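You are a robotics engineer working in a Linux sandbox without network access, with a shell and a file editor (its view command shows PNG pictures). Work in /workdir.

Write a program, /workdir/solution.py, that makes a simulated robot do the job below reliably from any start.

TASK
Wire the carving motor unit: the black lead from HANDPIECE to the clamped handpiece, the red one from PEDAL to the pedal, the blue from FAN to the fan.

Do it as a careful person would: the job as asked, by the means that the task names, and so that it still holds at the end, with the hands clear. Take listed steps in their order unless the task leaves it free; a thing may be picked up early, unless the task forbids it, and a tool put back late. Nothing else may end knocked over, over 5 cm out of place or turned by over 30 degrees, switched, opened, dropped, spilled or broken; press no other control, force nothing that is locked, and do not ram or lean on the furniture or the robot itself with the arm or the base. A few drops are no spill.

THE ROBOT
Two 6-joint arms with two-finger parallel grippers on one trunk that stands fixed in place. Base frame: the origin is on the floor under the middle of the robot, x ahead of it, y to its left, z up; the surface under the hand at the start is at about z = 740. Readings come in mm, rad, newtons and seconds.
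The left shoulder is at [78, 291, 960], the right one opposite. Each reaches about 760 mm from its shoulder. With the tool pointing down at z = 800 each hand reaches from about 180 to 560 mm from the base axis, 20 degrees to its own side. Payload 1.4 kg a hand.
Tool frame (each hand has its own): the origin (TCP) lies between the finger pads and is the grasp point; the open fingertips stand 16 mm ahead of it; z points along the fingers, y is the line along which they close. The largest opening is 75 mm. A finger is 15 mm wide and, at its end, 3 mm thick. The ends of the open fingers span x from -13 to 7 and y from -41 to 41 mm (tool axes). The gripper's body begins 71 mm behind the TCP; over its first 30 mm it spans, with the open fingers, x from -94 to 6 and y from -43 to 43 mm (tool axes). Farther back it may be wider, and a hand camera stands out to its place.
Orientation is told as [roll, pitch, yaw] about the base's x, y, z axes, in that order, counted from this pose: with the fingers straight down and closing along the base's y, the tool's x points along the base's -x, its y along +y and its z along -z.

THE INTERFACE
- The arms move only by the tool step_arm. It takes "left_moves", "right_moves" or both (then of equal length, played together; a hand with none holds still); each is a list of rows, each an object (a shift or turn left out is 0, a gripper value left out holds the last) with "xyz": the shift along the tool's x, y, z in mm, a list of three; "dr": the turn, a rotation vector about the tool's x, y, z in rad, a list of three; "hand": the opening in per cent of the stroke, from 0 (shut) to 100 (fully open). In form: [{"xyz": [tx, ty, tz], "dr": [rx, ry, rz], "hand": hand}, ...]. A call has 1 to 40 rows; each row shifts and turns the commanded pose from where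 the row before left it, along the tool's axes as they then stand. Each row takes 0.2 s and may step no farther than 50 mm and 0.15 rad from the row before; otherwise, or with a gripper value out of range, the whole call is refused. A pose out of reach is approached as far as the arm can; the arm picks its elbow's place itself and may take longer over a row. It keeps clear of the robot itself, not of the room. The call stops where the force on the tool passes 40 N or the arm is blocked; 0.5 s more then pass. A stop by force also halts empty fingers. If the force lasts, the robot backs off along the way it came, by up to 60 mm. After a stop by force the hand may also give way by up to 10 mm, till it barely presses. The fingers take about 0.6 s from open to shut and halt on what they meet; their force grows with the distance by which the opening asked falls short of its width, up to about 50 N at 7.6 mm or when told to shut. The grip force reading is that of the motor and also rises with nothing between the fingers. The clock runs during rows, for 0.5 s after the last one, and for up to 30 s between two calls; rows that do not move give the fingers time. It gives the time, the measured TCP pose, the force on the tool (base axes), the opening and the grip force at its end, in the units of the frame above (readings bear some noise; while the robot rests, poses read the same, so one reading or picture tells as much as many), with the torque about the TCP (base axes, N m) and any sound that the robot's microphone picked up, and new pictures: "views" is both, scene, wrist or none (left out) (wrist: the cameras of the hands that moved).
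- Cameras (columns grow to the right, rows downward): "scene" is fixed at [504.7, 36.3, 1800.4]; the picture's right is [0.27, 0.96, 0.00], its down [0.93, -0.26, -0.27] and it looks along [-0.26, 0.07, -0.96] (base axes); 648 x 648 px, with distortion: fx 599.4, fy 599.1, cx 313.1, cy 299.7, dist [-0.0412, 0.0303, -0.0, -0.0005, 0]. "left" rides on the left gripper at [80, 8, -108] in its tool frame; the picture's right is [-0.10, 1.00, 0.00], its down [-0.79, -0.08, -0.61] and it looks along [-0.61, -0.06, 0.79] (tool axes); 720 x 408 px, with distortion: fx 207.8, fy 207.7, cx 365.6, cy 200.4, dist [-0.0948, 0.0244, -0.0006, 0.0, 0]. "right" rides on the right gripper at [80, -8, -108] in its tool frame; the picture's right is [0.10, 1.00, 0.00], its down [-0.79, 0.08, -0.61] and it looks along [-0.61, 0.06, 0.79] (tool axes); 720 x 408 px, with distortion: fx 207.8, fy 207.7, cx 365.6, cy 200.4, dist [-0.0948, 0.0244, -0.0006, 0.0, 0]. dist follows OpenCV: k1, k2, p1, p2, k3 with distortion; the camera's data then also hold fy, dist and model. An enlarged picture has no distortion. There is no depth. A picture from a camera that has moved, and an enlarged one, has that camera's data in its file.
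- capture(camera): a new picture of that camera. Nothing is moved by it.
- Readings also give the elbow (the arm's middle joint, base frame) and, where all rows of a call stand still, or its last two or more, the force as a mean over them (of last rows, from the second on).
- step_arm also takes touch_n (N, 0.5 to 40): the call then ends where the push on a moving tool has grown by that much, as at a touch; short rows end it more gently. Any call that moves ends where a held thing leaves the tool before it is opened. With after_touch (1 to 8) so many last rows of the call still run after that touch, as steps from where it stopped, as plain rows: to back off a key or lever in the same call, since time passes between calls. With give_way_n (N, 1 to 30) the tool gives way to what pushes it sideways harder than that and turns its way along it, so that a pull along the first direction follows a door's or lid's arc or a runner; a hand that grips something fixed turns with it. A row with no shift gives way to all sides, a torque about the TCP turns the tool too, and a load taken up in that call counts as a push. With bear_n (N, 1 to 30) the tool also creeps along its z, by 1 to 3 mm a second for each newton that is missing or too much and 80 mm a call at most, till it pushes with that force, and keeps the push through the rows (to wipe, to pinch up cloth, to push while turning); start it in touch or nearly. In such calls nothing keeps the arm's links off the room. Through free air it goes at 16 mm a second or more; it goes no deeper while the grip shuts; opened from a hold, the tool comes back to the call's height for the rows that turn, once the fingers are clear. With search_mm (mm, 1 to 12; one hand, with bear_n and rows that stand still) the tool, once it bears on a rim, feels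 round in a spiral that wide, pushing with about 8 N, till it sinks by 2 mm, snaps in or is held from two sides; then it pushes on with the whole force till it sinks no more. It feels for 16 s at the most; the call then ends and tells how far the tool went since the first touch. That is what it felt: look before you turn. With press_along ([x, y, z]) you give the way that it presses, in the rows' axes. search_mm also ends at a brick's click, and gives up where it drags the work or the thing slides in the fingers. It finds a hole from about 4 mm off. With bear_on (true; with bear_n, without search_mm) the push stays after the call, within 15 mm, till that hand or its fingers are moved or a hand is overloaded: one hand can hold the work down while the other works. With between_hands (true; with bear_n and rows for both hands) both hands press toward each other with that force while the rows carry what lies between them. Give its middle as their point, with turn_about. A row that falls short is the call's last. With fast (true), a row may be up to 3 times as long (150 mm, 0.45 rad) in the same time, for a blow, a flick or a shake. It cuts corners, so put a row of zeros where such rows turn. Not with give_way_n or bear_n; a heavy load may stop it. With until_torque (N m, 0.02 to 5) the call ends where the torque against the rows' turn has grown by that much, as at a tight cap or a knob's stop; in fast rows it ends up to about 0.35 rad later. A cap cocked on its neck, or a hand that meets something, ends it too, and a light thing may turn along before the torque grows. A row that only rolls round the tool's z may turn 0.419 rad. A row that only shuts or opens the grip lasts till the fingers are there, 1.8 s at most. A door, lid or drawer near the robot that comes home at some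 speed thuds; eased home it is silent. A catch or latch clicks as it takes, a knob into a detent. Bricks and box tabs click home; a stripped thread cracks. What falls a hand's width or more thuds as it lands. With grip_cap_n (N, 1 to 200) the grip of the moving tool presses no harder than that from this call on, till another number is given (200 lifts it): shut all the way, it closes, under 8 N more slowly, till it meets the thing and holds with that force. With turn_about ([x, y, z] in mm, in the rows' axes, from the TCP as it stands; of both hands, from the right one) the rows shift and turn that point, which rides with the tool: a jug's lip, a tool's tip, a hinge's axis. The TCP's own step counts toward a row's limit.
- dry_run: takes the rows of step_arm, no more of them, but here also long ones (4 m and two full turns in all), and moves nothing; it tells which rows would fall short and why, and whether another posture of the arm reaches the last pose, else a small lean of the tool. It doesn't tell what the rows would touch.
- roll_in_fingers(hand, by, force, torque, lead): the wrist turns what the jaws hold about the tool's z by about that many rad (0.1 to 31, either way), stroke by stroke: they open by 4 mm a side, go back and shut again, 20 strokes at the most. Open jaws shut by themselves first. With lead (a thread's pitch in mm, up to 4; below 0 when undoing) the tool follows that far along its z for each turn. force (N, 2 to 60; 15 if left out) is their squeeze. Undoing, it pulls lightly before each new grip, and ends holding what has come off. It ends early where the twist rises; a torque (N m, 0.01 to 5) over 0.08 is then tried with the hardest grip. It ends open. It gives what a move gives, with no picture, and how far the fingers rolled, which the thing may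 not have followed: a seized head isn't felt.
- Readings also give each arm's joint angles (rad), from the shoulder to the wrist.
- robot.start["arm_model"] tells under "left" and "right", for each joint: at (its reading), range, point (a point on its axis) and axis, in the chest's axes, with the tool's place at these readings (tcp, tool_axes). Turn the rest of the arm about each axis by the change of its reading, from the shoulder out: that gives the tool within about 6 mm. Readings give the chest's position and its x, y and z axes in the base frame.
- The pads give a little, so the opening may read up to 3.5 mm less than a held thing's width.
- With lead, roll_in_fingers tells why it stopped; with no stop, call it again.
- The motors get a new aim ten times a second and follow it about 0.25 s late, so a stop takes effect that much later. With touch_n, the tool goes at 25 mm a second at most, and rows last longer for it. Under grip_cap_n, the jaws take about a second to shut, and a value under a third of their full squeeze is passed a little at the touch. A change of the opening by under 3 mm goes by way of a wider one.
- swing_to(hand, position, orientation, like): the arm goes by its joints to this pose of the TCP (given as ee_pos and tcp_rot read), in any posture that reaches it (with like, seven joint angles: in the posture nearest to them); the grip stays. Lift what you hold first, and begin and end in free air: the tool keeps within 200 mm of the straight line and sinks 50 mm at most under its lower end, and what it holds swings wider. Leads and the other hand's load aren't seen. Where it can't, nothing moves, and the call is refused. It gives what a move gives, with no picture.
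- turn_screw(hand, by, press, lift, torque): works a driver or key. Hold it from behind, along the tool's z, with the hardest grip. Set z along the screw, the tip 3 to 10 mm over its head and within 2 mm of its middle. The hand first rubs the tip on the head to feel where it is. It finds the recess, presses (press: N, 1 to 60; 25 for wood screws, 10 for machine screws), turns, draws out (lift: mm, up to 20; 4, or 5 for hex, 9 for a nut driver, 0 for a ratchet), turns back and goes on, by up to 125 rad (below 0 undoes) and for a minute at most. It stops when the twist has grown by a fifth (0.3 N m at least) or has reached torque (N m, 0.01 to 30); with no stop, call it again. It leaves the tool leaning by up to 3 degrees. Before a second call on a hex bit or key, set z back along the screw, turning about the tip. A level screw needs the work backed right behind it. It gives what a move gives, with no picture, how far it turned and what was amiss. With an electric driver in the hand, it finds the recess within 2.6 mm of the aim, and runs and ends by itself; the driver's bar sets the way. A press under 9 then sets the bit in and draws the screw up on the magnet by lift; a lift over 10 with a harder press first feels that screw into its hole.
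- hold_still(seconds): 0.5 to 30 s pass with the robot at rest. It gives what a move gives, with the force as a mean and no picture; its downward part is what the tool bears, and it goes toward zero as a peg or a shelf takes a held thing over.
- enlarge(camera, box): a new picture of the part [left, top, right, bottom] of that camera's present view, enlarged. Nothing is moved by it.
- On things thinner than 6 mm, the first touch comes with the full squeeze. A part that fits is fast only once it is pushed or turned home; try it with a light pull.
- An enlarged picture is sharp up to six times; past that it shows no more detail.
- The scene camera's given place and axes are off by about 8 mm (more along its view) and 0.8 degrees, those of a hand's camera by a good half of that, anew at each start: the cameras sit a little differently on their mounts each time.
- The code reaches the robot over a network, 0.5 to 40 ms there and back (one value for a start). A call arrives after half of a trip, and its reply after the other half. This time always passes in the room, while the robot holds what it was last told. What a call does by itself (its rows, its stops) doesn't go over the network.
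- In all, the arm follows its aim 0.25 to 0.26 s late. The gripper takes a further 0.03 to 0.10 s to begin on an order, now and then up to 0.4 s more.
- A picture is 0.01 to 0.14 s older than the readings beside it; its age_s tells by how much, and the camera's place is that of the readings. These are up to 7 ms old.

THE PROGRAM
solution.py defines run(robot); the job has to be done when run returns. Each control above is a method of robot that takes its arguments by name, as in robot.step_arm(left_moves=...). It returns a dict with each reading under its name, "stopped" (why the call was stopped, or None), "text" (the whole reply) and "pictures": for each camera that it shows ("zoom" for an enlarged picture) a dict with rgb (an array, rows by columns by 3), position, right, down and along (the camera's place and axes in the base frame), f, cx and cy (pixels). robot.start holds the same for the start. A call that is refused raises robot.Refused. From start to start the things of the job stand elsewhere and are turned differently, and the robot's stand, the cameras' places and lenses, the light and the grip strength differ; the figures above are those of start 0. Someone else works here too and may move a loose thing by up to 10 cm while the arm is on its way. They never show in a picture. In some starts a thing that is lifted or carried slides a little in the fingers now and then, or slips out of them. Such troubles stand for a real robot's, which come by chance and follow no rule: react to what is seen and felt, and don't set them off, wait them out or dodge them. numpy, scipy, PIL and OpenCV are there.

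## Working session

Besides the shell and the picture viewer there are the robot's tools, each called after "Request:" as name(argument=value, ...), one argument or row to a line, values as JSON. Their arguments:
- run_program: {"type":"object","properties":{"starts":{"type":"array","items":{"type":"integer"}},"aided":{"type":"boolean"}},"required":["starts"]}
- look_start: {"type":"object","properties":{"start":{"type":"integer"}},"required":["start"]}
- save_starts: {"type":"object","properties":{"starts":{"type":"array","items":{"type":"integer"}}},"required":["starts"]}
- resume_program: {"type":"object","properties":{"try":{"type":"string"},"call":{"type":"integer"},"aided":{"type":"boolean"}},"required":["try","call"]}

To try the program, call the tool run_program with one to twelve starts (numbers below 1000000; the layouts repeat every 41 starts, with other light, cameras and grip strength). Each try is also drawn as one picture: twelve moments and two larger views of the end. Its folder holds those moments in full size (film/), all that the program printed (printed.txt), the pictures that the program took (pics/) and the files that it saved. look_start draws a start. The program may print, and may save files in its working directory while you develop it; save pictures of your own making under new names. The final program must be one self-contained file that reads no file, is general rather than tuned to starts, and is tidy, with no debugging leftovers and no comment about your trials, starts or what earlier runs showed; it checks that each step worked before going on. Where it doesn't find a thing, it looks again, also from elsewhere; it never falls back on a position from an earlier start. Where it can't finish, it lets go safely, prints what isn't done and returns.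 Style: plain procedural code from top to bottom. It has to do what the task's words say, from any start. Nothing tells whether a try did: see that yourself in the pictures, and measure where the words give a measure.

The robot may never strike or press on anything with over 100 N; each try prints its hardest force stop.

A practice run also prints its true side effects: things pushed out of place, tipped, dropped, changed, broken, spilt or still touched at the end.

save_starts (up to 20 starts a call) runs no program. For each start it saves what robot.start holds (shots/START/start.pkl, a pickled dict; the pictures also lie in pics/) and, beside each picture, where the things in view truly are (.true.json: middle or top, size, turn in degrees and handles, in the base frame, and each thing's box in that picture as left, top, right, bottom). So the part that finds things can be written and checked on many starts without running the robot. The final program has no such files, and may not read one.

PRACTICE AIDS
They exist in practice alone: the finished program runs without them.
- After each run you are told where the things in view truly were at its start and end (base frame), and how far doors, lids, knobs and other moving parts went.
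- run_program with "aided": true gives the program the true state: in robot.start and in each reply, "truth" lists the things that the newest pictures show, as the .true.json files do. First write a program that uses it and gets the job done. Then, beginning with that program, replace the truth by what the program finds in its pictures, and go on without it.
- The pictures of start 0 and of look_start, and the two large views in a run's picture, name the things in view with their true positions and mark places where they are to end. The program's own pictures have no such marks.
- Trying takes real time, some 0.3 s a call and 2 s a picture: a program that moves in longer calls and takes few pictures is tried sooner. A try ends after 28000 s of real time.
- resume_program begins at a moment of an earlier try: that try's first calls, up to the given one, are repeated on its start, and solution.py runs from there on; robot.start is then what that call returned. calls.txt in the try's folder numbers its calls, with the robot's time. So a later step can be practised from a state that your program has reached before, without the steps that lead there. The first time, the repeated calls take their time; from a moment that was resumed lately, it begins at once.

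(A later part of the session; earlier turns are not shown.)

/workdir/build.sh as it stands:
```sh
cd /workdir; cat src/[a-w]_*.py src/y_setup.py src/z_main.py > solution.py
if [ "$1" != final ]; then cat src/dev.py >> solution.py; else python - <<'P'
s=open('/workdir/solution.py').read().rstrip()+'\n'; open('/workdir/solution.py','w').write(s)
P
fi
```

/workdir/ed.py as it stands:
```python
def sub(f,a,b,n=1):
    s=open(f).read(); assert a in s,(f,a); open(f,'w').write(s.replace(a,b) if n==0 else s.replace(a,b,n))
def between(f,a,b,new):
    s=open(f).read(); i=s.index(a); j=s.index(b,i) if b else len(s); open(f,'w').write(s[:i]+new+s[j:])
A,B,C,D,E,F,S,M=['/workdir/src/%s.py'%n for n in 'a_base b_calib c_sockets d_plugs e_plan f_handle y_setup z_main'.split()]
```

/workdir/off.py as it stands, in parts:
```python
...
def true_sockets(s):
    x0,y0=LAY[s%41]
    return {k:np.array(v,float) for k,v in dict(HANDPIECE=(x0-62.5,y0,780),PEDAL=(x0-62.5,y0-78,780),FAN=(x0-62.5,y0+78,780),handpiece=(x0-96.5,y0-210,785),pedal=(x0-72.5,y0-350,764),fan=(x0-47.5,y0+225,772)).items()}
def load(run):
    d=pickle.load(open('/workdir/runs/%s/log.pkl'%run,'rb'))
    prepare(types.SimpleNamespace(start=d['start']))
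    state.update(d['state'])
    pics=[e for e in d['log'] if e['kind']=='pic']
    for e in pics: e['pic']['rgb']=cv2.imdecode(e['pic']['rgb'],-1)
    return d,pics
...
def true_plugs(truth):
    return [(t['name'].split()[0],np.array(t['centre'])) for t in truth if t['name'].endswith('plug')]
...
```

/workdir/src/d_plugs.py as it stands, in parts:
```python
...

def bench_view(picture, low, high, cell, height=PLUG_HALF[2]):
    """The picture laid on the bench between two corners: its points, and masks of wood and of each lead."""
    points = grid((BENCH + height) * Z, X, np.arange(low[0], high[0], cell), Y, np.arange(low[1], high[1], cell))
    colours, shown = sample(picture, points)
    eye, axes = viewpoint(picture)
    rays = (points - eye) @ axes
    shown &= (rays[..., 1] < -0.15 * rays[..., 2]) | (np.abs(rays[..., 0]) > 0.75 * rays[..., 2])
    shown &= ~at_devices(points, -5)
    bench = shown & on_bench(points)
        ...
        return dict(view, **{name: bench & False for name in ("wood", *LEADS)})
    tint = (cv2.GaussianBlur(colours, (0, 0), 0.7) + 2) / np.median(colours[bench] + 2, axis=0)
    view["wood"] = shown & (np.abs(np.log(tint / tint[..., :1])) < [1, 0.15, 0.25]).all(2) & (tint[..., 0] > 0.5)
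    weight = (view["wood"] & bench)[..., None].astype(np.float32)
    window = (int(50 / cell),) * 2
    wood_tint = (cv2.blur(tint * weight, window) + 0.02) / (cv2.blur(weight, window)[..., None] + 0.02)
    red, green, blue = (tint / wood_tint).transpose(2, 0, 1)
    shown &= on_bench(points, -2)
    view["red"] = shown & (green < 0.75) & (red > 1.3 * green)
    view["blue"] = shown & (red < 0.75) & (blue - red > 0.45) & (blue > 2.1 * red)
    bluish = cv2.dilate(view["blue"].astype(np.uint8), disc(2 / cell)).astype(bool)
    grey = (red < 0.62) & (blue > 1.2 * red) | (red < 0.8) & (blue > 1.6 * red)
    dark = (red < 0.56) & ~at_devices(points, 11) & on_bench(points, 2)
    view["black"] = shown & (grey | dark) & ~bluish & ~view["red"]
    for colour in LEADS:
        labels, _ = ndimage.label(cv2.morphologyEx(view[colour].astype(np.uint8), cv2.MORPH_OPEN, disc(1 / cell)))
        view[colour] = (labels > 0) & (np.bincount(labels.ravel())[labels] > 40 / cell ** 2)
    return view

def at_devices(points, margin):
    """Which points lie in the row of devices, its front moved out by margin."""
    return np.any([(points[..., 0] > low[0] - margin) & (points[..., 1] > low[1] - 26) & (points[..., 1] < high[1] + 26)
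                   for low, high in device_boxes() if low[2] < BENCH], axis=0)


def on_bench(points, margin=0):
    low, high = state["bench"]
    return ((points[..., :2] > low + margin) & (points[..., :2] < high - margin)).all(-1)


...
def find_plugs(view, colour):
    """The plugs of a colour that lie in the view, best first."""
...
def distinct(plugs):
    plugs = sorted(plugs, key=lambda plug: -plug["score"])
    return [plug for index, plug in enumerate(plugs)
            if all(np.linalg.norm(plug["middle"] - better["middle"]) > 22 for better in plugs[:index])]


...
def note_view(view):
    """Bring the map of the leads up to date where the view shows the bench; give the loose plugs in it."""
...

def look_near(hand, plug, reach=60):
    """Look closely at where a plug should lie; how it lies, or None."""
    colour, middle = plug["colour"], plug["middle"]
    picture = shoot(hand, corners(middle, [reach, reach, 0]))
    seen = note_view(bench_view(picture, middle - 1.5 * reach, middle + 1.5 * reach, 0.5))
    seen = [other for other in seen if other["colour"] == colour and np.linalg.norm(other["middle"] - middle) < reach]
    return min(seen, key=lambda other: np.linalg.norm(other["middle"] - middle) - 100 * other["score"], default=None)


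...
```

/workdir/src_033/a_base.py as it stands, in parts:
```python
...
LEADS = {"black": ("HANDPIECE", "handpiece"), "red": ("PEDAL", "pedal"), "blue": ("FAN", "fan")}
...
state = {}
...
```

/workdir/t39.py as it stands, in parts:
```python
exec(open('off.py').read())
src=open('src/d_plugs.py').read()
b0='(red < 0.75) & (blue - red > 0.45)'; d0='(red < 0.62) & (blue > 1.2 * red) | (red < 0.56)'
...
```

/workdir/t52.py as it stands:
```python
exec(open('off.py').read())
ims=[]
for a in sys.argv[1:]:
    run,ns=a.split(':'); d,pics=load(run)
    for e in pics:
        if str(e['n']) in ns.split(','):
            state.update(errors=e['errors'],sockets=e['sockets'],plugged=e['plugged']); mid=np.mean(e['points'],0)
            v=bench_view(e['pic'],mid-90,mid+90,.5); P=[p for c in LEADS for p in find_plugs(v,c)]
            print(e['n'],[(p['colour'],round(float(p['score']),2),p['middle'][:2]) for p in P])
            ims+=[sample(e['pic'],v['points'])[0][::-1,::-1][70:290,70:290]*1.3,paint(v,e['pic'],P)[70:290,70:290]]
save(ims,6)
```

View /workdir/tmp/m.png

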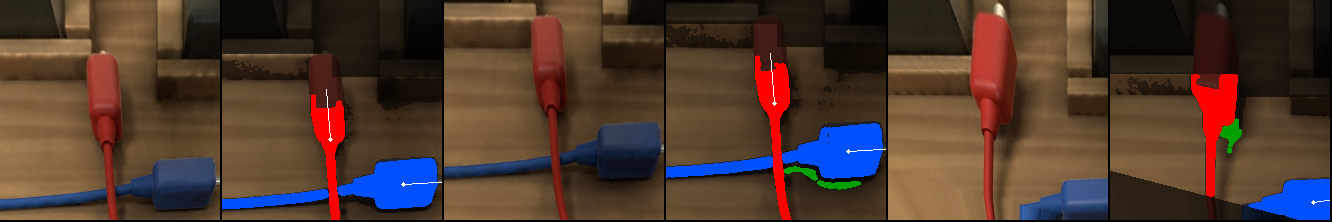

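```bash
cd /workdir && cat > t53.py <<'EOF'
exec(open('off.py').read())
cv2.setNumThreads(1)
src=open('src/d_plugs.py').read(); src=src[src.index('def bench_view'):src.index('def at_devices')]
src=src.replace('shown & (green < 0.75) & (red > 1.3 * green)','shown & ((green < 0.75) | (blue > green)) & (red > 1.3 * green)')
src=src.replace('shown & (red < 0.75) & (blue - red > 0.45)','shown & ((red < 0.75) | (blue > 2.9 * red)) & (blue - red > 0.45)')
exec(src.replace('def bench_view','def new_view'))
k,n=int(sys.argv[1]),int(sys.argv[2]); R=[]
for f in sorted(glob.glob('runs/03[0156]*/log.pkl'))[k::n]:
    run=f.split('/')[1]; d,pics=load(run)
    for e in pics:
        if e['by']!='look_near': continue
        state.update(errors=e['errors'],sockets=e['sockets'],plugged=e['plugged']); mid=np.mean(e['points'],0)
        v0,v1=bench_view(e['pic'],mid-60,mid+60,.5),new_view(e['pic'],mid-60,mid+60,.5)
        for c in ('red','blue'):
            if (v0[c]!=v1[c]).sum()<30: continue
            a,b=find_plugs(v0,c),find_plugs(v1,c)
            print(run,e['n'],c,(v0[c]!=v1[c]).sum()//4,[round(float(p['score']),2) for p in a],[round(float(p['score']),2) for p in b],(b[0]['middle']-a[0]['middle'])[:2] if a and b else '',flush=True)
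EOF
time (OMP_NUM_THREADS=1 python t53.py 0 2 > tmp/a0.txt & OMP_NUM_THREADS=1 python t53.py 1 2 > tmp/a1.txt; wait); cat tmp/a0.txt tmp/a1.txt | wc -l;  cat tmp/a0.txt tmp/a1.txt | sort -k4 -n -r | head -30; grep -h "look_near.*score" runs/03[0156]*/trace.txt | sed 's/.*colour:\([a-z]*\),score:\(0\..\).*/\1 \2/' | sort | uniq -c | tr '\n' ';'
```

```text
235
030_start97 63 red 518 [] [] 
036_start152 200 red 355 [0.56] [0.83] [17.   1.5]
036_start143 63 red 326 [] [] 
035_start112 145 red 308 [0.65] [0.93] [-1.  0.]
035_start137 64 red 302 [] [] 
036_start152 202 red 290 [0.58] [0.8] [14.5  1. ]
035_start138 154 red 210 [0.6] [0.93] [0.  0.5]
036_start150 183 red 194 [0.64] [0.94] [-1.  0.]
031_start43 138 red 187 [0.64] [0.94] [0.  0.5]
030_start97 151 red 186 [0.65] [0.93] [0.  0.5]
036_start152 193 red 179 [0.61] [0.76] [14.  1.]
035_start136 139 red 174 [0.66] [0.92] [0. 0.]
031_start52 151 red 170 [0.76] [0.95] [-1.  0.]
035_start71 154 red 169 [0.76] [0.95] [-0.5 -1. ]
030_start96 63 red 168 [] [] 
036_start149 140 red 150 [0.8] [0.95] [-0.5  0.5]
036_start69 155 red 147 [0.73] [0.94] [0. 0.]
035_start138 62 red 127 [] [] 
030_start94 157 red 125 [0.76] [0.95] [-0.5  0.5]
036_start148 63 red 120 [] [] 
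035_start137 157 red 117 [0.75] [0.95] [0.  0.5]
030_start129 157 red 112 [0.77] [0.88] [-1.  0.]
036_start154 137 red 111 [0.84] [0.94] [-0.5  1. ]
036_start150 166 red 111 [0.78] [0.93] [0. 0.]
035_start71 145 red 111 [0.78] [0.93] [-1.   0.5]
036_start152 228 red 108 [] [0.64] 
036_start144 151 red 105 [0.79] [0.93] [0.5 0.5]
035_start137 166 red 102 [0.79] [0.96] [0. 0.]
031_start52 63 red 100 [] [] 
035_start136 148 red 98 [0.78] [0.92] [0. 0.]
      7 black 0.6;     27 black 0.7;     60 black 0.8;     59 black 0.9;     57 blue 0.8;    135 blue 0.9;      2 red 0.5;      7 red 0.6;     15 red 0.7;     36 red 0.8;    125 red 0.9;
real	1m14.369s
user	2m13.783s
sys	0m1.077s
```

```bash
cd /workdir && grep -c blue tmp/a0.txt tmp/a1.txt; python - <<'EOF'
exec(open('ed.py').read())
sub(D,'shown & (green < 0.75) & (red > 1.3 * green)','shown & ((green < 0.75) | (blue > green)) & (red > 1.3 * green)')
EOF
cat tmp/a0.txt tmp/a1.txt | grep blue | sort -k4 -n -r | head -5; L=$(grep -H "look_near.*black,score:0.6" runs/03[0156]*/trace.txt | sed 's/runs.\(.*\).trace.txt:#\([0-9]*\).*/\1:\2/'); echo $L; python t52.py 030_start97:63 036_start143:63 $L
```

```text
tmp/a0.txt:1
tmp/a1.txt:6
031_start89 191 blue 40 [] [0.59] 
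030_start129 110 blue 29 [0.79] [0.8] [-0.5  0. ]
031_start85 107 blue 27 [] [0.58] 
030_start129 119 blue 22 [] [] 
036_start145 184 blue 19 [] [0.57] 
030_start140:102 030_start94:111 030_start94:113 030_start98:99 030_start98:101 031_start59:65 031_start59:74
63 [('black', 0.91, array([ 288.3, -177. ]))]
63 [('black', 0.93, array([ 297.9, -148. ]))]
102 [('black', 0.82, array([363.7,  62.5])), ('red', 0.64, array([371.7, 126. ]))]
111 [('black', 0.76, array([506.1, 109.8]))]
113 [('black', 0.77, array([512.6, 108.3]))]
99 [('black', 0.74, array([447.7, 117.1]))]
101 [('black', 0.71, array([449.7, 118.6]))]
65 [('black', 0.79, array([ 453., -133.])), ('blue', 0.73, array([402., -84.]))]
74 [('black', 0.8, array([ 444.8, -192.7]))]
```

View /workdir/tmp/m.png

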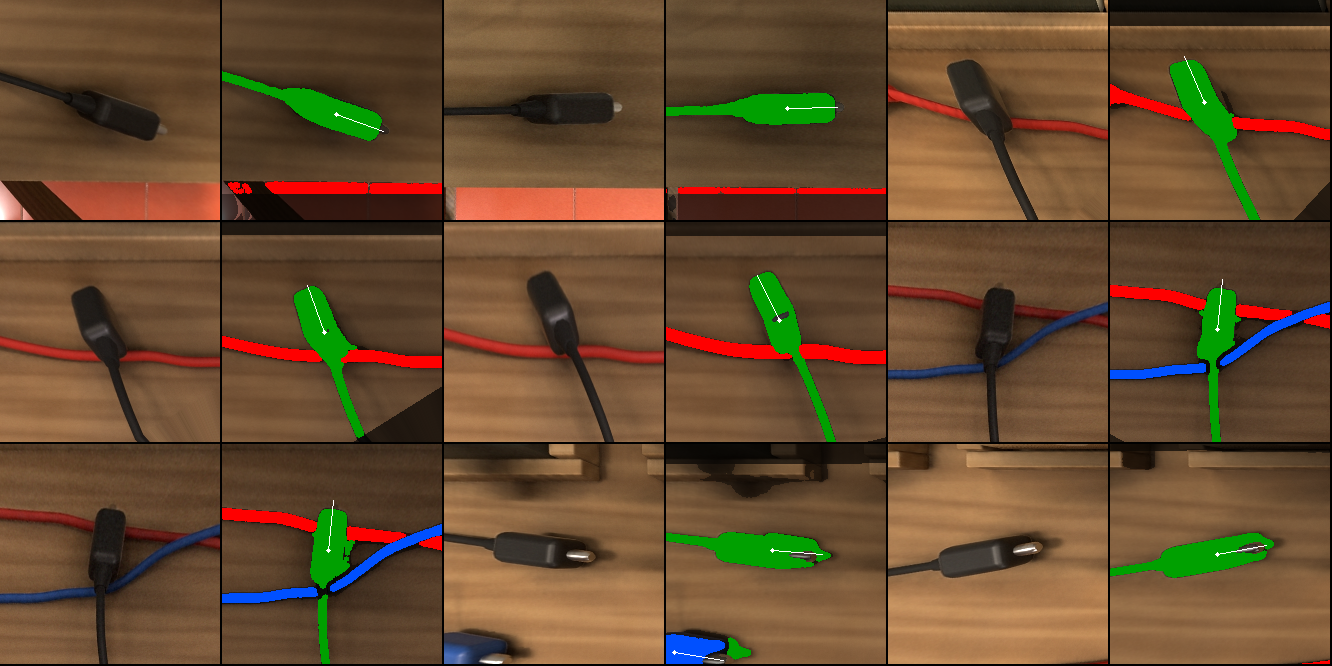

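```bash
cd /workdir && python - <<'EOF'
exec(open('ed.py').read())
sub(D,'''    view["red"] = shown & ((green < 0.75) | (blue > green)) & (red > 1.3 * green)
''','''    glare = (blue > green) & (green < 1.4) & on_bench(points, 10)
    view["red"] = shown & ((green < 0.75) | glare) & (red > 1.3 * green)
''')
EOF
cat > t54.py <<'EOF'
exec(open('off.py').read())
cv2.setNumThreads(1)
k,n=int(sys.argv[1]),int(sys.argv[2])
for f in sorted(glob.glob('runs/%s*/log.pkl'%sys.argv[3]))[k::n]:
    run=f.split('/')[1]; d,pics=load(run); M=[e for e in pics if e['by']=='map_bench']; T=true_sockets(int(run.split('start')[1]))
    for a,b in zip(M[2::2],M[3::2]):
        state.update(errors=a['errors'],sockets=a['sockets'],plugged=a['plugged'])
        S=np.array(list(state['sockets'].values())); low,high=S.min(0)-[260,220,0],S.max(0)+[0,260,0]
        off=np.mean([state['sockets'][q]-T[q] for q in T],0)
        plugs=[]
        for e in (a,b):
            v=bench_view(e['pic'],low,high,1)
            plugs+=[dict(p,score=p['score']-abs(p['middle'][1]-v['eye'][1])/2000) for p in note_view(v)]
        tp=[]
        for e in (b,a):
            for c,p in true_plugs(e['truth']):
                if p[2]<759 and all(c!=cc or np.linalg.norm(p-pp)>8 for cc,pp in tp): tp.append((c,p))
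        for c,pair in LEADS.items():
            P=distinct([p for p in plugs if p['colour']==c])[:len(pair-state['plugged'].keys())]
            for p in P:
                dist=min([np.linalg.norm((p['middle']-off-q)[:2]) for cc,q in tp if cc==c],default=999)
                print('FALSE' if dist>18 else 'ok',run,a['n'],c,round(float(p['score']),2),round(dist),p['middle'][:2])
            for cc,q in tp:
                if cc==c and not any(np.linalg.norm((p['middle']-off-q)[:2])<18 for p in P): print('MISS',run,a['n'],c,q)
EOF
time (OMP_NUM_THREADS=1 python t54.py 0 2 '03[0156]' > tmp/a0.txt & OMP_NUM_THREADS=1 python t54.py 1 2 '03[0156]' > tmp/a1.txt; wait); cat tmp/a0.txt tmp/a1.txt | grep -v ^ok; cat tmp/a0.txt tmp/a1.txt | grep ^ok | awk '{print $4, substr($5,1,3)}' | sort | uniq -c | tr '\n' ';'; python t52.py 036_start152:200,202 035_start112:145 035_start138:154
```

```text
      5 black 0.6;     64 black 0.7;     65 black 0.8;      2 blue 0.5;     20 blue 0.6;    337 blue 0.7;    139 blue 0.8;      1 blue 0.9;      1 red 0.5;      2 red 0.6;     12 red 0.7;    280 red 0.8;     22 red 0.9;200 [('red', 0.83, array([433.7, -74.2])), ('blue', 0.89, array([ 394.2, -112.2]))]
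202 [('red', 0.8, array([434.2, -74.2])), ('blue', 0.85, array([ 395.7, -112.2]))]
145 [('red', 0.93, array([ 488.6, -460.6]))]
154 [('red', 0.93, array([ 351. , -264.9]))]
real	2m24.329s
user	4m39.897s
sys	0m0.783s
```

```bash
cd /workdir && sh build.sh && python -c "import solution" && rm -rf src_037 && cp -r src src_037
```

```text
(no output)
```

Request:
run_program(
  starts=[164,165,168,170,172,174,176,177,178,181,183,194],
  aided=true,
)

```text
start 164: the program ran to its end; ended at 601 s after 321 calls; force stops 0; side effects: none; picture: runs/037_start164/film.png
truly, at the start (base frame, mm): red lead middle [308.0, -14.0, 743.0]; red plug middle [330.0, 215.0, 747.0], turned -1.0 degrees; red plug middle [287.0, -243.0, 747.0], turned 16.0 degrees; blue lead middle [368.0, 225.0, 743.0]; blue plug middle [312.0, 448.0, 747.0], turned 104.0 degrees; blue plug middle [425.0, 2.0, 748.0], turned -75.0 degrees; black lead middle [406.0, -18.0, 743.0]; black plug middle [420.0, 211.0, 747.0], turned 97.0 degrees; black plug middle [395.0, -248.0, 747.0], turned 79.0 degrees; carving motor unit middle [521.0, 110.0, 800.0], turned -90.0 degrees; clamped handpiece middle [504.0, -100.0, 772.0], turned -90.0 degrees; speed pedal middle [516.0, -240.0, 765.0], turned -90.0 degrees; dust fan middle [529.0, 370.0, 837.0], turned -90.0 degrees
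truly, at the end (base frame, mm): red lead middle [336.0, -108.0, 758.0]; red plug middle [445.0, 32.0, 780.0], turned -90.0 degrees; red plug middle [434.0, -240.0, 762.0], turned -171.0 degrees; blue lead middle [332.0, 270.0, 761.0]; blue plug middle [457.0, 335.0, 771.0], turned -8.0 degrees; blue plug middle [444.0, 188.0, 778.0], turned -8.0 degrees; black lead middle [315.0, 4.0, 761.0]; black plug middle [445.0, 110.0, 780.0], turned -90.0 degrees; black plug middle [411.0, -100.0, 784.0], turned 164.0 degrees; gold ball burr middle [325.0, 595.0, 770.0], turned -90.0 degrees; dust fan middle [529.0, 370.0, 837.0], turned -90.0 degrees; blue taper burr middle [325.0, 635.0, 771.0], turned -90.0 degrees; ribbed lock ring middle [170.0, 600.0, 755.0], turned -90.0 degrees; pierced panel middle [360.0, -650.0, 794.0], turned 0.0 degrees; burr block middle [325.0, 635.0, 750.0], turned -90.0 degrees; collet spindle middle [325.0, 675.0, 789.0], turned -90.0 degrees
t=601 maps 8 presses [1, 1, 1, 1, 1, 1]
real 1073 s, cpu 31 s, pics 64

start 165: the program ran to its end; ended at 641 s after 335 calls; force stops 0; side effects: none; picture: runs/037_start165/film.png
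truly, at the start (base frame, mm): red lead middle [409.0, -129.0, 743.0]; red plug middle [429.0, 100.0, 747.0], turned -1.0 degrees; red plug middle [389.0, -358.0, 747.0], turned 16.0 degrees; blue lead middle [359.0, -16.0, 744.0]; blue plug middle [348.0, 211.0, 747.0], turned -39.0 degrees; blue plug middle [361.0, -246.0, 747.0], turned -105.0 degrees; black lead middle [355.0, 42.0, 743.0]; black plug middle [414.0, 264.0, 747.0], turned -90.0 degrees; black plug middle [296.0, -180.0, 747.0], turned -77.0 degrees; clamped handpiece middle [505.0, -250.0, 772.0], turned -90.0 degrees; carving motor unit middle [522.0, -40.0, 800.0], turned -90.0 degrees; speed pedal middle [517.0, -390.0, 765.0], turned -90.0 degrees; dust fan middle [529.0, 220.0, 837.0], turned -90.0 degrees
truly, at the end (base frame, mm): red lead middle [336.0, -258.0, 758.0]; red plug middle [444.0, -117.0, 780.0], turned -90.0 degrees; red plug middle [434.0, -390.0, 762.0], turned 175.0 degrees; blue lead middle [332.0, 119.0, 762.0]; blue plug middle [458.0, 185.0, 771.0], turned -16.0 degrees; blue plug middle [444.0, 39.0, 778.0], turned 13.0 degrees; black lead middle [315.0, -136.0, 761.0]; black plug middle [444.0, -39.0, 780.0], turned -31.0 degrees; black plug middle [410.0, -250.0, 784.0], turned -90.0 degrees; gold ball burr middle [325.0, 445.0, 770.0], turned -90.0 degrees; blue taper burr middle [325.0, 485.0, 771.0], turned -90.0 degrees; collet spindle middle [325.0, 525.0, 789.0], turned -90.0 degrees; ribbed lock ring middle [170.0, 450.0, 755.0], turned -90.0 degrees; burr block middle [325.0, 485.0, 750.0], turned -90.0 degrees; nose tip middle [200.0, 525.0, 745.0], turned -90.0 degrees; drive coupling middle [100.0, 530.0, 750.0], turned -90.0 degrees
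t=641 maps 8 presses [1, 1, 1, 1, 1, 1]
real 1115 s, cpu 34 s, pics 66

start 168: the program ran to its end; ended at 1946 s after 953 calls; force stops 0; side effects: none; picture: runs/037_start168/film.png
truly, at the start (base frame, mm): red lead middle [384.0, -159.0, 743.0]; red plug middle [386.0, 71.0, 747.0], turned 4.0 degrees; red plug middle [382.0, -388.0, 747.0], turned 21.0 degrees; blue lead middle [463.0, 63.0, 743.0]; blue plug middle [455.0, 292.0, 747.0], turned 105.0 degrees; blue plug middle [471.0, -167.0, 747.0], turned 120.0 degrees; black lead middle [343.0, 42.0, 743.0]; black plug middle [334.0, 272.0, 747.0], turned 95.0 degrees; black plug middle [351.0, -188.0, 747.0], turned 39.0 degrees; clamped handpiece middle [554.0, -250.0, 772.0], turned -90.0 degrees; speed pedal middle [566.0, -390.0, 765.0], turned -90.0 degrees; carving motor unit middle [571.0, -40.0, 800.0], turned -90.0 degrees; dust fan middle [579.0, 220.0, 837.0], turned -90.0 degrees
truly, at the end (base frame, mm): red lead middle [385.0, -256.0, 758.0]; red plug middle [493.0, -117.0, 779.0], turned -90.0 degrees; red plug middle [484.0, -390.0, 763.0], turned 180.0 degrees; blue lead middle [487.0, 172.0, 788.0]; blue plug middle [450.0, 157.0, 749.0], turned -103.0 degrees; blue plug middle [494.0, 39.0, 780.0], turned 49.0 degrees; black lead middle [367.0, -131.0, 763.0]; black plug middle [460.0, -250.0, 784.0], turned 175.0 degrees; black plug middle [494.0, -39.0, 780.0], turned 118.0 degrees; gold ball burr middle [375.0, 445.0, 770.0], turned -90.0 degrees; ribbed lock ring middle [220.0, 450.0, 755.0], turned -90.0 degrees; blue taper burr middle [375.0, 485.0, 771.0], turned -90.0 degrees; collet spindle middle [375.0, 525.0, 789.0], turned -90.0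 degrees; burr block middle [375.0, 485.0, 750.0], turned -90.0 degrees; drive coupling middle [150.0, 530.0, 750.0], turned -90.0 degrees; speed pedal middle [567.0, -390.0, 765.0], turned -90.0 degrees
Not done: the blue lead is not in the socket fan.
t=1946 maps 31 presses [1, 1, 1, 1, 20, 0]
real 3303 s, cpu 71 s, pics 155

start 170: the program ran to its end; ended at 628 s after 331 calls; force stops 0; side effects: none; picture: runs/037_start170/film.png
truly, at the start (base frame, mm): red lead middle [390.0, -148.0, 743.0]; red plug middle [363.0, 81.0, 747.0], turned 113.0 degrees; red plug middle [417.0, -376.0, 747.0], turned 129.0 degrees; blue lead middle [345.0, 69.0, 743.0]; blue plug middle [290.0, 292.0, 747.0], turned 70.0 degrees; blue plug middle [413.0, -150.0, 748.0], turned -69.0 degrees; black lead middle [291.0, -137.0, 743.0]; black plug middle [298.0, 92.0, 747.0], turned 91.0 degrees; black plug middle [283.0, -367.0, 747.0], turned 35.0 degrees; clamped handpiece middle [505.0, -250.0, 772.0], turned -90.0 degrees; carving motor unit middle [522.0, -40.0, 800.0], turned -90.0 degrees; speed pedal middle [517.0, -390.0, 765.0], turned -90.0 degrees; dust fan middle [529.0, 220.0, 837.0], turned -90.0 degrees
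truly, at the end (base frame, mm): red lead middle [335.0, -256.0, 757.0]; red plug middle [444.0, -118.0, 780.0], turned -90.0 degrees; red plug middle [434.0, -390.0, 762.0], turned 178.0 degrees; blue lead middle [333.0, 121.0, 764.0]; blue plug middle [458.0, 186.0, 772.0], turned -17.0 degrees; blue plug middle [444.0, 39.0, 780.0], turned 5.0 degrees; black lead middle [315.0, -141.0, 761.0]; black plug middle [444.0, -40.0, 780.0], turned -90.0 degrees; black plug middle [411.0, -250.0, 785.0], turned 3.0 degrees; gold ball burr middle [325.0, 445.0, 770.0], turned -90.0 degrees; blue taper burr middle [325.0, 485.0, 771.0], turned -90.0 degrees; collet spindle middle [325.0, 525.0, 789.0], turned -90.0 degrees; burr block middle [325.0, 485.0, 750.0], turned -90.0 degrees; drive coupling middle [100.0, 530.0, 750.0], turned -90.0 degrees; speed pedal middle [518.0, -390.0, 765.0], turned -90.0 degrees; dust fan middle [529.0, 220.0, 837.0], turned -90.0 degrees
t=628 maps 9 presses [1, 1, 1, 1, 1, 1]
real 1098 s, cpu 35 s, pics 68

start 172: the program ran to its end; ended at 628 s after 328 calls; force stops 0; side effects: none; picture: runs/037_start172/film.png
truly, at the start (base frame, mm): red lead middle [387.0, -61.0, 745.0]; red plug middle [411.0, 158.0, 749.0], turned 2.0 degrees; red plug middle [356.0, -282.0, 747.0], turned -168.0 degrees; blue lead middle [393.0, 71.0, 743.0]; blue plug middle [428.0, 294.0, 747.0], turned -102.0 degrees; blue plug middle [384.0, -151.0, 747.0], turned 116.0 degrees; black lead middle [413.0, -43.0, 743.0]; black plug middle [378.0, 181.0, 748.0], turned -77.0 degrees; black plug middle [421.0, -272.0, 747.0], turned 58.0 degrees; clamped handpiece middle [505.0, -200.0, 772.0], turned -90.0 degrees;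 carving motor unit middle [521.0, 10.0, 800.0], turned -90.0 degrees; speed pedal middle [517.0, -340.0, 765.0], turned -90.0 degrees; dust fan middle [529.0, 270.0, 837.0], turned -90.0 degrees
truly, at the end (base frame, mm): red lead middle [335.0, -206.0, 759.0]; red plug middle [444.0, -68.0, 780.0], turned -89.0 degrees; red plug middle [433.0, -339.0, 762.0], turned -171.0 degrees; blue lead middle [331.0, 169.0, 761.0]; blue plug middle [458.0, 236.0, 771.0], turned -24.0 degrees; blue plug middle [443.0, 88.0, 778.0], turned -12.0 degrees; black lead middle [315.0, -88.0, 761.0]; black plug middle [443.0, 10.0, 780.0], turned -90.0 degrees; black plug middle [410.0, -200.0, 785.0], turned -3.0 degrees; gold ball burr middle [325.0, 495.0, 770.0], turned -90.0 degrees; blue taper burr middle [325.0, 535.0, 771.0], turned -90.0 degrees; ribbed lock ring middle [170.0, 500.0, 755.0], turned -90.0 degrees; collet spindle middle [325.0, 575.0, 789.0], turned -90.0 degrees; burr block middle [325.0, 535.0, 750.0], turned -90.0 degrees; drive coupling middle [100.0, 580.0, 750.0], turned -90.0 degrees; dust fan middle [529.0, 270.0, 837.0], turned -90.0 degrees
t=628 maps 8 presses [1, 1, 1, 1, 1, 1]
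real 1136 s, cpu 35 s, pics 66

start 174: the program ran to its end; ended at 609 s after 321 calls; force stops 0; side effects: none; picture: runs/037_start174/film.png
truly, at the start (base frame, mm): red lead middle [459.0, -196.0, 743.0]; red plug middle [435.0, 31.0, 747.0], turned 45.0 degrees; red plug middle [477.0, -424.0, 747.0], turned -98.0 degrees; blue lead middle [495.0, 26.0, 743.0]; blue plug middle [493.0, 256.0, 747.0], turned 93.0 degrees; blue plug middle [497.0, -204.0, 747.0], turned -172.0 degrees; black lead middle [429.0, -48.0, 744.0]; black plug middle [391.0, 178.0, 747.0], turned -47.0 degrees; black plug middle [507.0, -262.0, 748.0], turned -62.0 degrees; ribbed lock ring middle [270.0, 450.0, 755.0], turned -90.0 degrees; gold ball burr middle [425.0, 445.0, 770.0], turned -90.0 degrees; blue taper burr middle [425.0, 485.0, 771.0], turned -90.0 degrees; collet spindle middle [425.0, 525.0, 789.0], turned -90.0 degrees; nose tip middle [300.0, 525.0, 745.0], turned -90.0 degrees; burr block middle [425.0, 485.0, 750.0], turned -90.0 degrees; drive coupling middle [200.0, 530.0, 750.0], turned -90.0 degrees
truly, at the end (base frame, mm): red lead middle [436.0, -254.0, 757.0]; red plug middle [543.0, -118.0, 780.0], turned -170.0 degrees; red plug middle [535.0, -390.0, 763.0], turned -171.0 degrees; blue lead middle [433.0, 121.0, 764.0]; blue plug middle [559.0, 185.0, 772.0], turned 6.0 degrees; blue plug middle [543.0, 39.0, 780.0], turned -66.0 degrees; black lead middle [416.0, -134.0, 764.0]; black plug middle [544.0, -40.0, 780.0], turned -52.0 degrees; black plug middle [510.0, -250.0, 784.0], turned 10.0 degrees; ribbed lock ring middle [270.0, 450.0, 755.0], turned -90.0 degrees; gold ball burr middle [425.0, 445.0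, 770.0], turned -90.0 degrees; nose tip middle [300.0, 525.0, 745.0], turned -90.0 degrees; blue taper burr middle [425.0, 485.0, 771.0], turned -90.0 degrees; collet spindle middle [425.0, 525.0, 789.0], turned -90.0 degrees; burr block middle [425.0, 485.0, 750.0], turned -90.0 degrees; speed pedal middle [617.0, -390.0, 765.0], turned -90.0 degrees
t=609 maps 8 presses [1, 1, 1, 1, 1, 2]
real 1095 s, cpu 31 s, pics 63

start 176: the program ran to its end; ended at 628 s after 323 calls; force stops 0; side effects: none; picture: runs/037_start176/film.png
truly, at the start (base frame, mm): red lead middle [477.0, -36.0, 743.0]; red plug middle [509.0, 192.0, 747.0], turned 60.0 degrees; red plug middle [440.0, -263.0, 747.0], turned -3.0 degrees; blue lead middle [481.0, 251.0, 743.0]; blue plug middle [531.0, 475.0, 747.0], turned 85.0 degrees; blue plug middle [419.0, 29.0, 748.0], turned -107.0 degrees; black lead middle [437.0, 74.0, 743.0]; black plug middle [418.0, 302.0, 747.0], turned -43.0 degrees; black plug middle [469.0, -153.0, 748.0], turned -76.0 degrees; ribbed lock ring middle [270.0, 650.0, 755.0], turned -90.0 degrees; gold ball burr middle [425.0, 645.0, 770.0], turned -90.0 degrees; blue taper burr middle [425.0, 685.0, 771.0], turned -90.0 degrees; drive coupling middle [200.0, 730.0, 750.0], turned -90.0 degrees; nose tip middle [300.0, 725.0, 745.0], turned -90.0 degrees; burr block middle [425.0, 685.0, 750.0], turned -90.0 degrees; collet spindle middle [425.0, 725.0, 789.0], turned -90.0 degrees
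truly, at the end (base frame, mm): red lead middle [436.0, -55.0, 759.0]; red plug middle [544.0, 82.0, 780.0], turned 178.0 degrees; red plug middle [535.0, -190.0, 763.0], turned 170.0 degrees; blue lead middle [433.0, 321.0, 763.0]; blue plug middle [558.0, 385.0, 772.0], turned -13.0 degrees; blue plug middle [544.0, 238.0, 779.0], turned -21.0 degrees; black lead middle [415.0, 63.0, 761.0]; black plug middle [543.0, 160.0, 779.0], turned -36.0 degrees; black plug middle [511.0, -51.0, 785.0], turned -90.0 degrees; lantern post middle [297.0, -650.0, 810.0], turned 0.0 degrees; lantern post middle [343.0, -650.0, 810.0], turned 0.0 degrees; pierced panel middle [460.0, -600.0, 794.0], turned 0.0 degrees; ribbed lock ring middle [270.0, 650.0, 755.0], turned -90.0 degrees; gold ball burr middle [425.0, 645.0, 770.0], turned -90.0 degrees; pierced panel middle [460.0, -630.0, 794.0], turned 0.0 degrees; pierced panel middle [460.0, -660.0, 794.0], turned 0.0 degrees
t=628 maps 8 presses [1, 1, 1, 1, 1, 1]
real 1098 s, cpu 32 s, pics 64

start 177: the program ran to its end; ended at 651 s after 359 calls; force stops 0; side effects: none; picture: runs/037_start177/film.png
truly, at the start (base frame, mm): red lead middle [378.0, -87.0, 745.0]; red plug middle [413.0, 138.0, 748.0], turned -99.0 degrees; red plug middle [354.0, -313.0, 747.0], turned -70.0 degrees; blue lead middle [379.0, 214.0, 743.0]; blue plug middle [382.0, 444.0, 747.0], turned 97.0 degrees; blue plug middle [364.0, -15.0, 747.0], turned 39.0 degrees; black lead middle [388.0, -20.0, 743.0]; black plug middle [406.0, 208.0, 747.0], turned 14.0 degrees; black plug middle [374.0, -248.0, 747.0], turned 6.0 degrees; gold ball burr middle [325.0, 595.0, 770.0], turned -90.0 degrees; blue taper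 burr middle [325.0, 635.0, 771.0], turned -90.0 degrees; ribbed lock ring middle [170.0, 600.0, 755.0], turned -90.0 degrees; clamped handpiece middle [504.0, -100.0, 772.0], turned -90.0 degrees; burr block middle [325.0, 635.0, 750.0], turned -90.0 degrees; collet spindle middle [325.0, 675.0, 789.0], turned -90.0 degrees; dust fan middle [529.0, 370.0, 837.0], turned -90.0 degrees
truly, at the end (base frame, mm): red lead middle [336.0, -106.0, 759.0]; red plug middle [444.0, 32.0, 780.0], turned 178.0 degrees; red plug middle [434.0, -241.0, 763.0], turned 117.0 degrees; blue lead middle [332.0, 268.0, 761.0]; blue plug middle [458.0, 335.0, 771.0], turned -23.0 degrees; blue plug middle [443.0, 188.0, 778.0], turned -12.0 degrees; black lead middle [316.0, 9.0, 757.0]; black plug middle [443.0, 110.0, 780.0], turned 18.0 degrees; black plug middle [410.0, -101.0, 785.0], turned 177.0 degrees; gold ball burr middle [325.0, 595.0, 770.0], turned -90.0 degrees; dust fan middle [529.0, 370.0, 837.0], turned -90.0 degrees; blue taper burr middle [325.0, 635.0, 771.0], turned -90.0 degrees; pierced panel middle [360.0, -650.0, 794.0], turned 0.0 degrees; burr block middle [325.0, 635.0, 750.0], turned -90.0 degrees; lantern post middle [243.0, -700.0, 810.0], turned 0.0 degrees; collet spindle middle [325.0, 675.0, 789.0], turned -90.0 degrees
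t=651 maps 9 presses [2, 1, 1, 1, 1, 1]
real 1138 s, cpu 34 s, pics 69

start 178: the program ran to its end; ended at 639 s after 334 calls; force stops 0; side effects: none; picture: runs/037_start178/film.png
truly, at the start (base frame, mm): red lead middle [484.0, 82.0, 743.0]; red plug middle [434.0, 307.0, 747.0], turned 90.0 degrees; red plug middle [512.0, -145.0, 747.0], turned 81.0 degrees; blue lead middle [430.0, 212.0, 744.0]; blue plug middle [380.0, 436.0, 747.0], turned -31.0 degrees; blue plug middle [479.0, -12.0, 747.0], turned -106.0 degrees; black lead middle [405.0, 230.0, 743.0]; black plug middle [418.0, 459.0, 747.0], turned -102.0 degrees; black plug middle [392.0, 1.0, 747.0], turned 30.0 degrees; lantern post middle [297.0, -650.0, 810.0], turned 0.0 degrees; lantern post middle [343.0, -650.0, 810.0], turned 0.0 degrees; pierced panel middle [460.0, -600.0, 794.0], turned 0.0 degrees; pierced panel middle [460.0, -630.0, 794.0], turned 0.0 degrees; pierced panel middle [460.0, -660.0, 794.0], turned 0.0 degrees; post block middle [320.0, -695.0, 752.0], turned -90.0 degrees; lantern post middle [343.0, -740.0, 810.0], turned 0.0 degrees
truly, at the end (base frame, mm): red lead middle [435.0, -57.0, 757.0]; red plug middle [543.0, 82.0, 779.0], turned -90.0 degrees; red plug middle [534.0, -190.0, 762.0], turned -168.0 degrees; blue lead middle [432.0, 319.0, 761.0]; blue plug middle [558.0, 385.0, 771.0], turned 9.0 degrees; blue plug middle [544.0, 239.0, 778.0], turned -8.0 degrees; black lead middle [415.0, 61.0, 762.0]; black plug middle [544.0, 161.0, 780.0], turned -90.0 degrees; black plug middle [510.0, -49.0, 786.0], turned -39.0 degrees; lantern post middle [297.0, -650.0, 810.0], turned 0.0 degrees; lantern post middle [343.0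, -650.0, 810.0], turned 0.0 degrees; pierced panel middle [460.0, -600.0, 794.0], turned 0.0 degrees; ribbed lock ring middle [270.0, 650.0, 755.0], turned -90.0 degrees; pierced panel middle [460.0, -630.0, 794.0], turned 0.0 degrees; gold ball burr middle [425.0, 645.0, 770.0], turned -90.0 degrees; pierced panel middle [460.0, -660.0, 794.0], turned 0.0 degrees
t=639 maps 8 presses [1, 1, 1, 1, 1, 1]
real 1192 s, cpu 33 s, pics 67

start 181: the program ran to its end; ended at 627 s after 331 calls; force stops 0; side effects: none; picture: runs/037_start181/film.png
truly, at the start (base frame, mm): red lead middle [327.0, -102.0, 743.0]; red plug middle [376.0, 122.0, 747.0], turned 85.0 degrees; red plug middle [272.0, -325.0, 747.0], turned 77.0 degrees; blue lead middle [301.0, 219.0, 743.0]; blue plug middle [333.0, 447.0, 747.0], turned 77.0 degrees; blue plug middle [266.0, -8.0, 747.0], turned -124.0 degrees; black lead middle [323.0, -31.0, 744.0]; black plug middle [279.0, 195.0, 748.0], turned -79.0 degrees; black plug middle [358.0, -258.0, 747.0], turned -60.0 degrees; carving motor unit middle [471.0, 110.0, 800.0], turned -90.0 degrees; clamped handpiece middle [455.0, -100.0, 772.0], turned -90.0 degrees; dust fan middle [479.0, 370.0, 837.0], turned -90.0 degrees; speed pedal middle [467.0, -240.0, 765.0], turned -90.0 degrees
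truly, at the end (base frame, mm): red lead middle [285.0, -105.0, 758.0]; red plug middle [393.0, 33.0, 780.0], turned -92.0 degrees; red plug middle [384.0, -240.0, 762.0], turned -167.0 degrees; blue lead middle [283.0, 271.0, 763.0]; blue plug middle [409.0, 335.0, 772.0], turned -50.0 degrees; blue plug middle [393.0, 188.0, 779.0], turned -14.0 degrees; black lead middle [265.0, 4.0, 760.0]; black plug middle [393.0, 110.0, 779.0], turned -90.0 degrees; black plug middle [361.0, -100.0, 785.0], turned 163.0 degrees; dust fan middle [479.0, 370.0, 837.0], turned -90.0 degrees; gold ball burr middle [275.0, 595.0, 770.0], turned -90.0 degrees; pierced panel middle [310.0, -650.0, 794.0], turned 0.0 degrees; blue taper burr middle [275.0, 635.0, 771.0], turned -90.0 degrees; burr block middle [275.0, 635.0, 750.0], turned -90.0 degrees; pierced panel middle [310.0, -680.0, 794.0], turned 0.0 degrees; collet spindle middle [275.0, 675.0, 789.0], turned -90.0 degrees
t=627 maps 9 presses [1, 1, 1, 1, 1, 1]
real 1138 s, cpu 35 s, pics 68

start 183: the program ran to its end; ended at 682 s after 364 calls; force stops 0; side effects: none; picture: runs/037_start183/film.png
truly, at the start (base frame, mm): red lead middle [354.0, 11.0, 744.0]; red plug middle [322.0, 238.0, 747.0], turned -83.0 degrees; red plug middle [372.0, -219.0, 747.0], turned 53.0 degrees; blue lead middle [346.0, 125.0, 743.0]; blue plug middle [387.0, 350.0, 747.0], turned 99.0 degrees; blue plug middle [304.0, -101.0, 747.0], turned -138.0 degrees; black lead middle [275.0, -5.0, 743.0]; black plug middle [290.0, 224.0, 747.0], turned 90.0 degrees; black plug middle [259.0, -234.0, 747.0], turned 59.0 degrees; clamped handpiece middle [454.0, -100.0, 772.0], turned -90.0 degrees; carving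 motor unit middle [471.0, 110.0, 800.0], turned -90.0 degrees; speed pedal middle [466.0, -240.0, 765.0], turned -90.0 degrees; dust fan middle [479.0, 370.0, 837.0], turned -90.0 degrees
truly, at the end (base frame, mm): red lead middle [286.0, -104.0, 757.0]; red plug middle [394.0, 32.0, 780.0], turned 67.0 degrees; red plug middle [384.0, -240.0, 762.0], turned -179.0 degrees; blue lead middle [282.0, 268.0, 762.0]; blue plug middle [409.0, 334.0, 771.0], turned -9.0 degrees; blue plug middle [393.0, 188.0, 778.0], turned -8.0 degrees; black lead middle [266.0, 9.0, 757.0]; black plug middle [393.0, 110.0, 779.0], turned -13.0 degrees; black plug middle [361.0, -100.0, 785.0], turned 128.0 degrees; dust fan middle [479.0, 370.0, 837.0], turned -90.0 degrees; gold ball burr middle [275.0, 595.0, 770.0], turned -90.0 degrees; blue taper burr middle [275.0, 635.0, 771.0], turned -90.0 degrees; pierced panel middle [310.0, -650.0, 794.0], turned 0.0 degrees; burr block middle [275.0, 635.0, 750.0], turned -90.0 degrees; pierced panel middle [310.0, -680.0, 794.0], turned 0.0 degrees; lantern post middle [193.0, -700.0, 810.0], turned 0.0 degrees
t=682 maps 8 presses [1, 1, 1, 1, 1, 1]
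real 1248 s, cpu 40 s, pics 70

start 194: the program ran to its end; ended at 615 s after 319 calls; force stops 0; side effects: none; picture: runs/037_start194/film.png
truly, at the start (base frame, mm): red lead middle [467.0, -227.0, 743.0]; red plug middle [465.0, 3.0, 747.0], turned 5.0 degrees; red plug middle [469.0, -457.0, 747.0], turned 22.0 degrees; blue lead middle [457.0, 41.0, 743.0]; blue plug middle [470.0, 271.0, 747.0], turned 100.0 degrees; blue plug middle [444.0, -188.0, 747.0], turned 115.0 degrees; black lead middle [332.0, 27.0, 743.0]; black plug middle [337.0, 257.0, 747.0], turned 91.0 degrees; black plug middle [327.0, -203.0, 747.0], turned 36.0 degrees; gold ball burr middle [375.0, 445.0, 770.0], turned -90.0 degrees; blue taper burr middle [375.0, 485.0, 771.0], turned -90.0 degrees; ribbed lock ring middle [220.0, 450.0, 755.0], turned -90.0 degrees; collet spindle middle [375.0, 525.0, 789.0], turned -90.0 degrees; burr block middle [375.0, 485.0, 750.0], turned -90.0 degrees; nose tip middle [250.0, 525.0, 745.0], turned -90.0 degrees; drive coupling middle [150.0, 530.0, 750.0], turned -90.0 degrees
truly, at the end (base frame, mm): red lead middle [385.0, -257.0, 759.0]; red plug middle [494.0, -118.0, 780.0], turned -90.0 degrees; red plug middle [484.0, -389.0, 764.0], turned -40.0 degrees; blue lead middle [383.0, 123.0, 763.0]; blue plug middle [509.0, 185.0, 772.0], turned -12.0 degrees; blue plug middle [494.0, 38.0, 780.0], turned 21.0 degrees; black lead middle [366.0, -132.0, 764.0]; black plug middle [493.0, -40.0, 779.0], turned -1.0 degrees; black plug middle [460.0, -250.0, 784.0], turned -9.0 degrees; ribbed lock ring middle [220.0, 450.0, 755.0], turned -90.0 degrees; gold ball burr middle [375.0, 445.0, 770.0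], turned -90.0 degrees; blue taper burr middle [375.0, 485.0, 771.0], turned -90.0 degrees; collet spindle middle [375.0, 525.0, 789.0], turned -90.0 degrees; burr block middle [375.0, 485.0, 750.0], turned -90.0 degrees; drive coupling middle [150.0, 530.0, 750.0], turned -90.0 degrees; speed pedal middle [567.0, -390.0, 765.0], turned -90.0 degrees
t=615 maps 8 presses [1, 1, 1, 1, 1, 1]
real 1059 s, cpu 33 s, pics 64
```

```bash
cd /workdir && grep -E "next_socket|plan_shift|pick\(|straddle.*None|hoist|sight_socket|unplug|landing" runs/037_start168/trace.txt | sed -n '20,200p' | sed 's/colour:blue,//; s/hand://; s/score://; s/middle://; s/next_socket() ->/next/' | cut -c1-150 | head -70
```

```text
#239 t=451 pick() -> ([-3.2 -0.  19.2], [-0.7  0.   0.7])
#239 t=451 landing_spot(fan) -> [453.5 143.6 747.5]
#244 t=500 hoist(FAN) -> None
#248 t=504 sight_socket(left, FAN) -> [511.4  38.1 778.8]
#270 t=537 next fan
#274 t=540 next fan
#280 t=553 unplug(FAN) -> ({left,lean:44,ahead:15,roll:0,flip:0,lift:0}, ([-6.   0.  16.3], [-0.7  0.   0.7]))
#280 t=553 landing_spot(fan) -> [453.  168.5 747.5]
#285 t=600 hoist(FAN) -> None
#289 t=605 sight_socket(left, FAN) -> [511.4  38.6 778.7]
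#312 t=638 next fan
#318 t=650 unplug(FAN) -> ({left,lean:44,ahead:15,roll:0,flip:0,lift:0}, ([-3.6  0.  17.4], [-0.7  0.   0.7]))
#318 t=650 landing_spot(fan) -> [452.7 118.3 747.5]
#323 t=696 hoist(FAN) -> None
#327 t=701 sight_socket(left, FAN) -> [511.2  38.1 778.4]
#348 t=728 next fan
#348 t=728 plan_shift(fan) -> ({left,lean:45,ahead:11.50,roll:0,flip:180,lift:4.00}, {0.54,[466.5 170.1 747.5],yaw:-193.50})
#355 t=743 pick() -> ([ 2.7  0.  16.8], [ 0.7  0.  -0.7])
#364 t=756 next fan
#368 t=760 next fan
#374 t=772 unplug(FAN) -> ({left,lean:44,ahead:15,roll:0,flip:0,lift:0}, ([-0.9  0.  17.2], [-0.7  0.   0.7]))
#374 t=772 landing_spot(fan) -> [422.4 143.2 747.5]
#379 t=819 hoist(FAN) -> None
#383 t=823 sight_socket(left, FAN) -> [512.7  36.7 778.4]
#407 t=859 next fan
#413 t=871 unplug(FAN) -> ({left,lean:44,ahead:15,roll:0,flip:0,lift:0}, ([-2.5  0.  16.9], [-0.7  0.   0.7]))
#413 t=871 landing_spot(fan) -> [423.  167.4 747.5]
#418 t=918 hoist(FAN) -> None
#422 t=922 sight_socket(left, FAN) -> [513.1  37.1 779. ]
#443 t=950 next fan
#449 t=962 unplug(FAN) -> ({left,lean:44,ahead:15,roll:0,flip:0,lift:0}, ([-2.9  0.  17.2], [-0.7  0.   0.7]))
#449 t=962 landing_spot(fan) -> [423.2 117.3 747.5]
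#454 t=1008 hoist(FAN) -> None
#458 t=1013 sight_socket(left, FAN) -> [513.2  37.5 778.6]
#481 t=1042 next fan
#487 t=1055 unplug(FAN) -> None
#491 t=1060 next fan
#497 t=1072 unplug(FAN) -> ({left,lean:44,ahead:15,roll:0,flip:0,lift:0}, ([-7.   0.  14.7], [-0.7  0.   0.7]))
#497 t=1072 landing_spot(fan) -> [453.2 142.2 747.5]
#502 t=1119 hoist(FAN) -> None
#506 t=1124 sight_socket(left, FAN) -> [513.1  37.5 778.4]
#587 t=1219 next fan
#591 t=1223 next fan
#597 t=1236 unplug(FAN) -> None
#601 t=1240 next fan
#601 t=1240 plan_shift(fan) -> ({left,lean:15,ahead:3.50,roll:24,flip:0,lift:1.00}, {0.42,[370.3  34.6 747.5],yaw:-108.00})
#604 t=1249 pick() -> None
#608 t=1256 next fan
#612 t=1260 next fan
#618 t=1273 unplug(FAN) -> ({left,lean:44,ahead:15,roll:0,flip:0,lift:0}, ([-4.4 -0.  16.7], [-0.7  0.   0.7]))
#618 t=1273 landing_spot(fan) -> [403.2 117.2 747.5]
#623 t=1318 hoist(FAN) -> None
#627 t=1323 sight_socket(left, FAN) -> [513.   37.3 778.7]
#757 t=1487 next FAN
#760 t=1494 pick() -> None
#764 t=1498 next FAN
#764 t=1498 plan_shift(FAN) -> ({left,lean:30,ahead:5.00,roll:0,flip:0,lift:4.00}, {0.59,[438.4  79.4 747.5],yaw:-1.50})
#771 t=1513 pick() -> ([ 1.9 -0.  12.2], [-0.9 -0.   0.5])
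#780 t=1525 next FAN
#790 t=1542 pick() -> ([-2.5 -0.  18.5], [-0.7 -0.   0.7])
#790 t=1542 landing_spot(fan) -> [453.1 167.3 747.5]
#795 t=1589 hoist(FAN) -> None
#799 t=1593 sight_socket(left, FAN) -> [513.2  38.2 779.1]
#821 t=1626 next fan
#825 t=1629 next fan
#831 t=1642 unplug(FAN) -> ({left,lean:48,ahead:15,roll:0,flip:0,lift:0}, ([-1.1  0.  17.3], [-0.7 -0.   0.7]))
#831 t=1642 landing_spot(fan) -> [453.5 117.3 747.5]
#836 t=1688 hoist(FAN) -> None
#840 t=1692 sight_socket(left, FAN) -> [513.   37.5 779.1]
#861 t=1722 next fan
```

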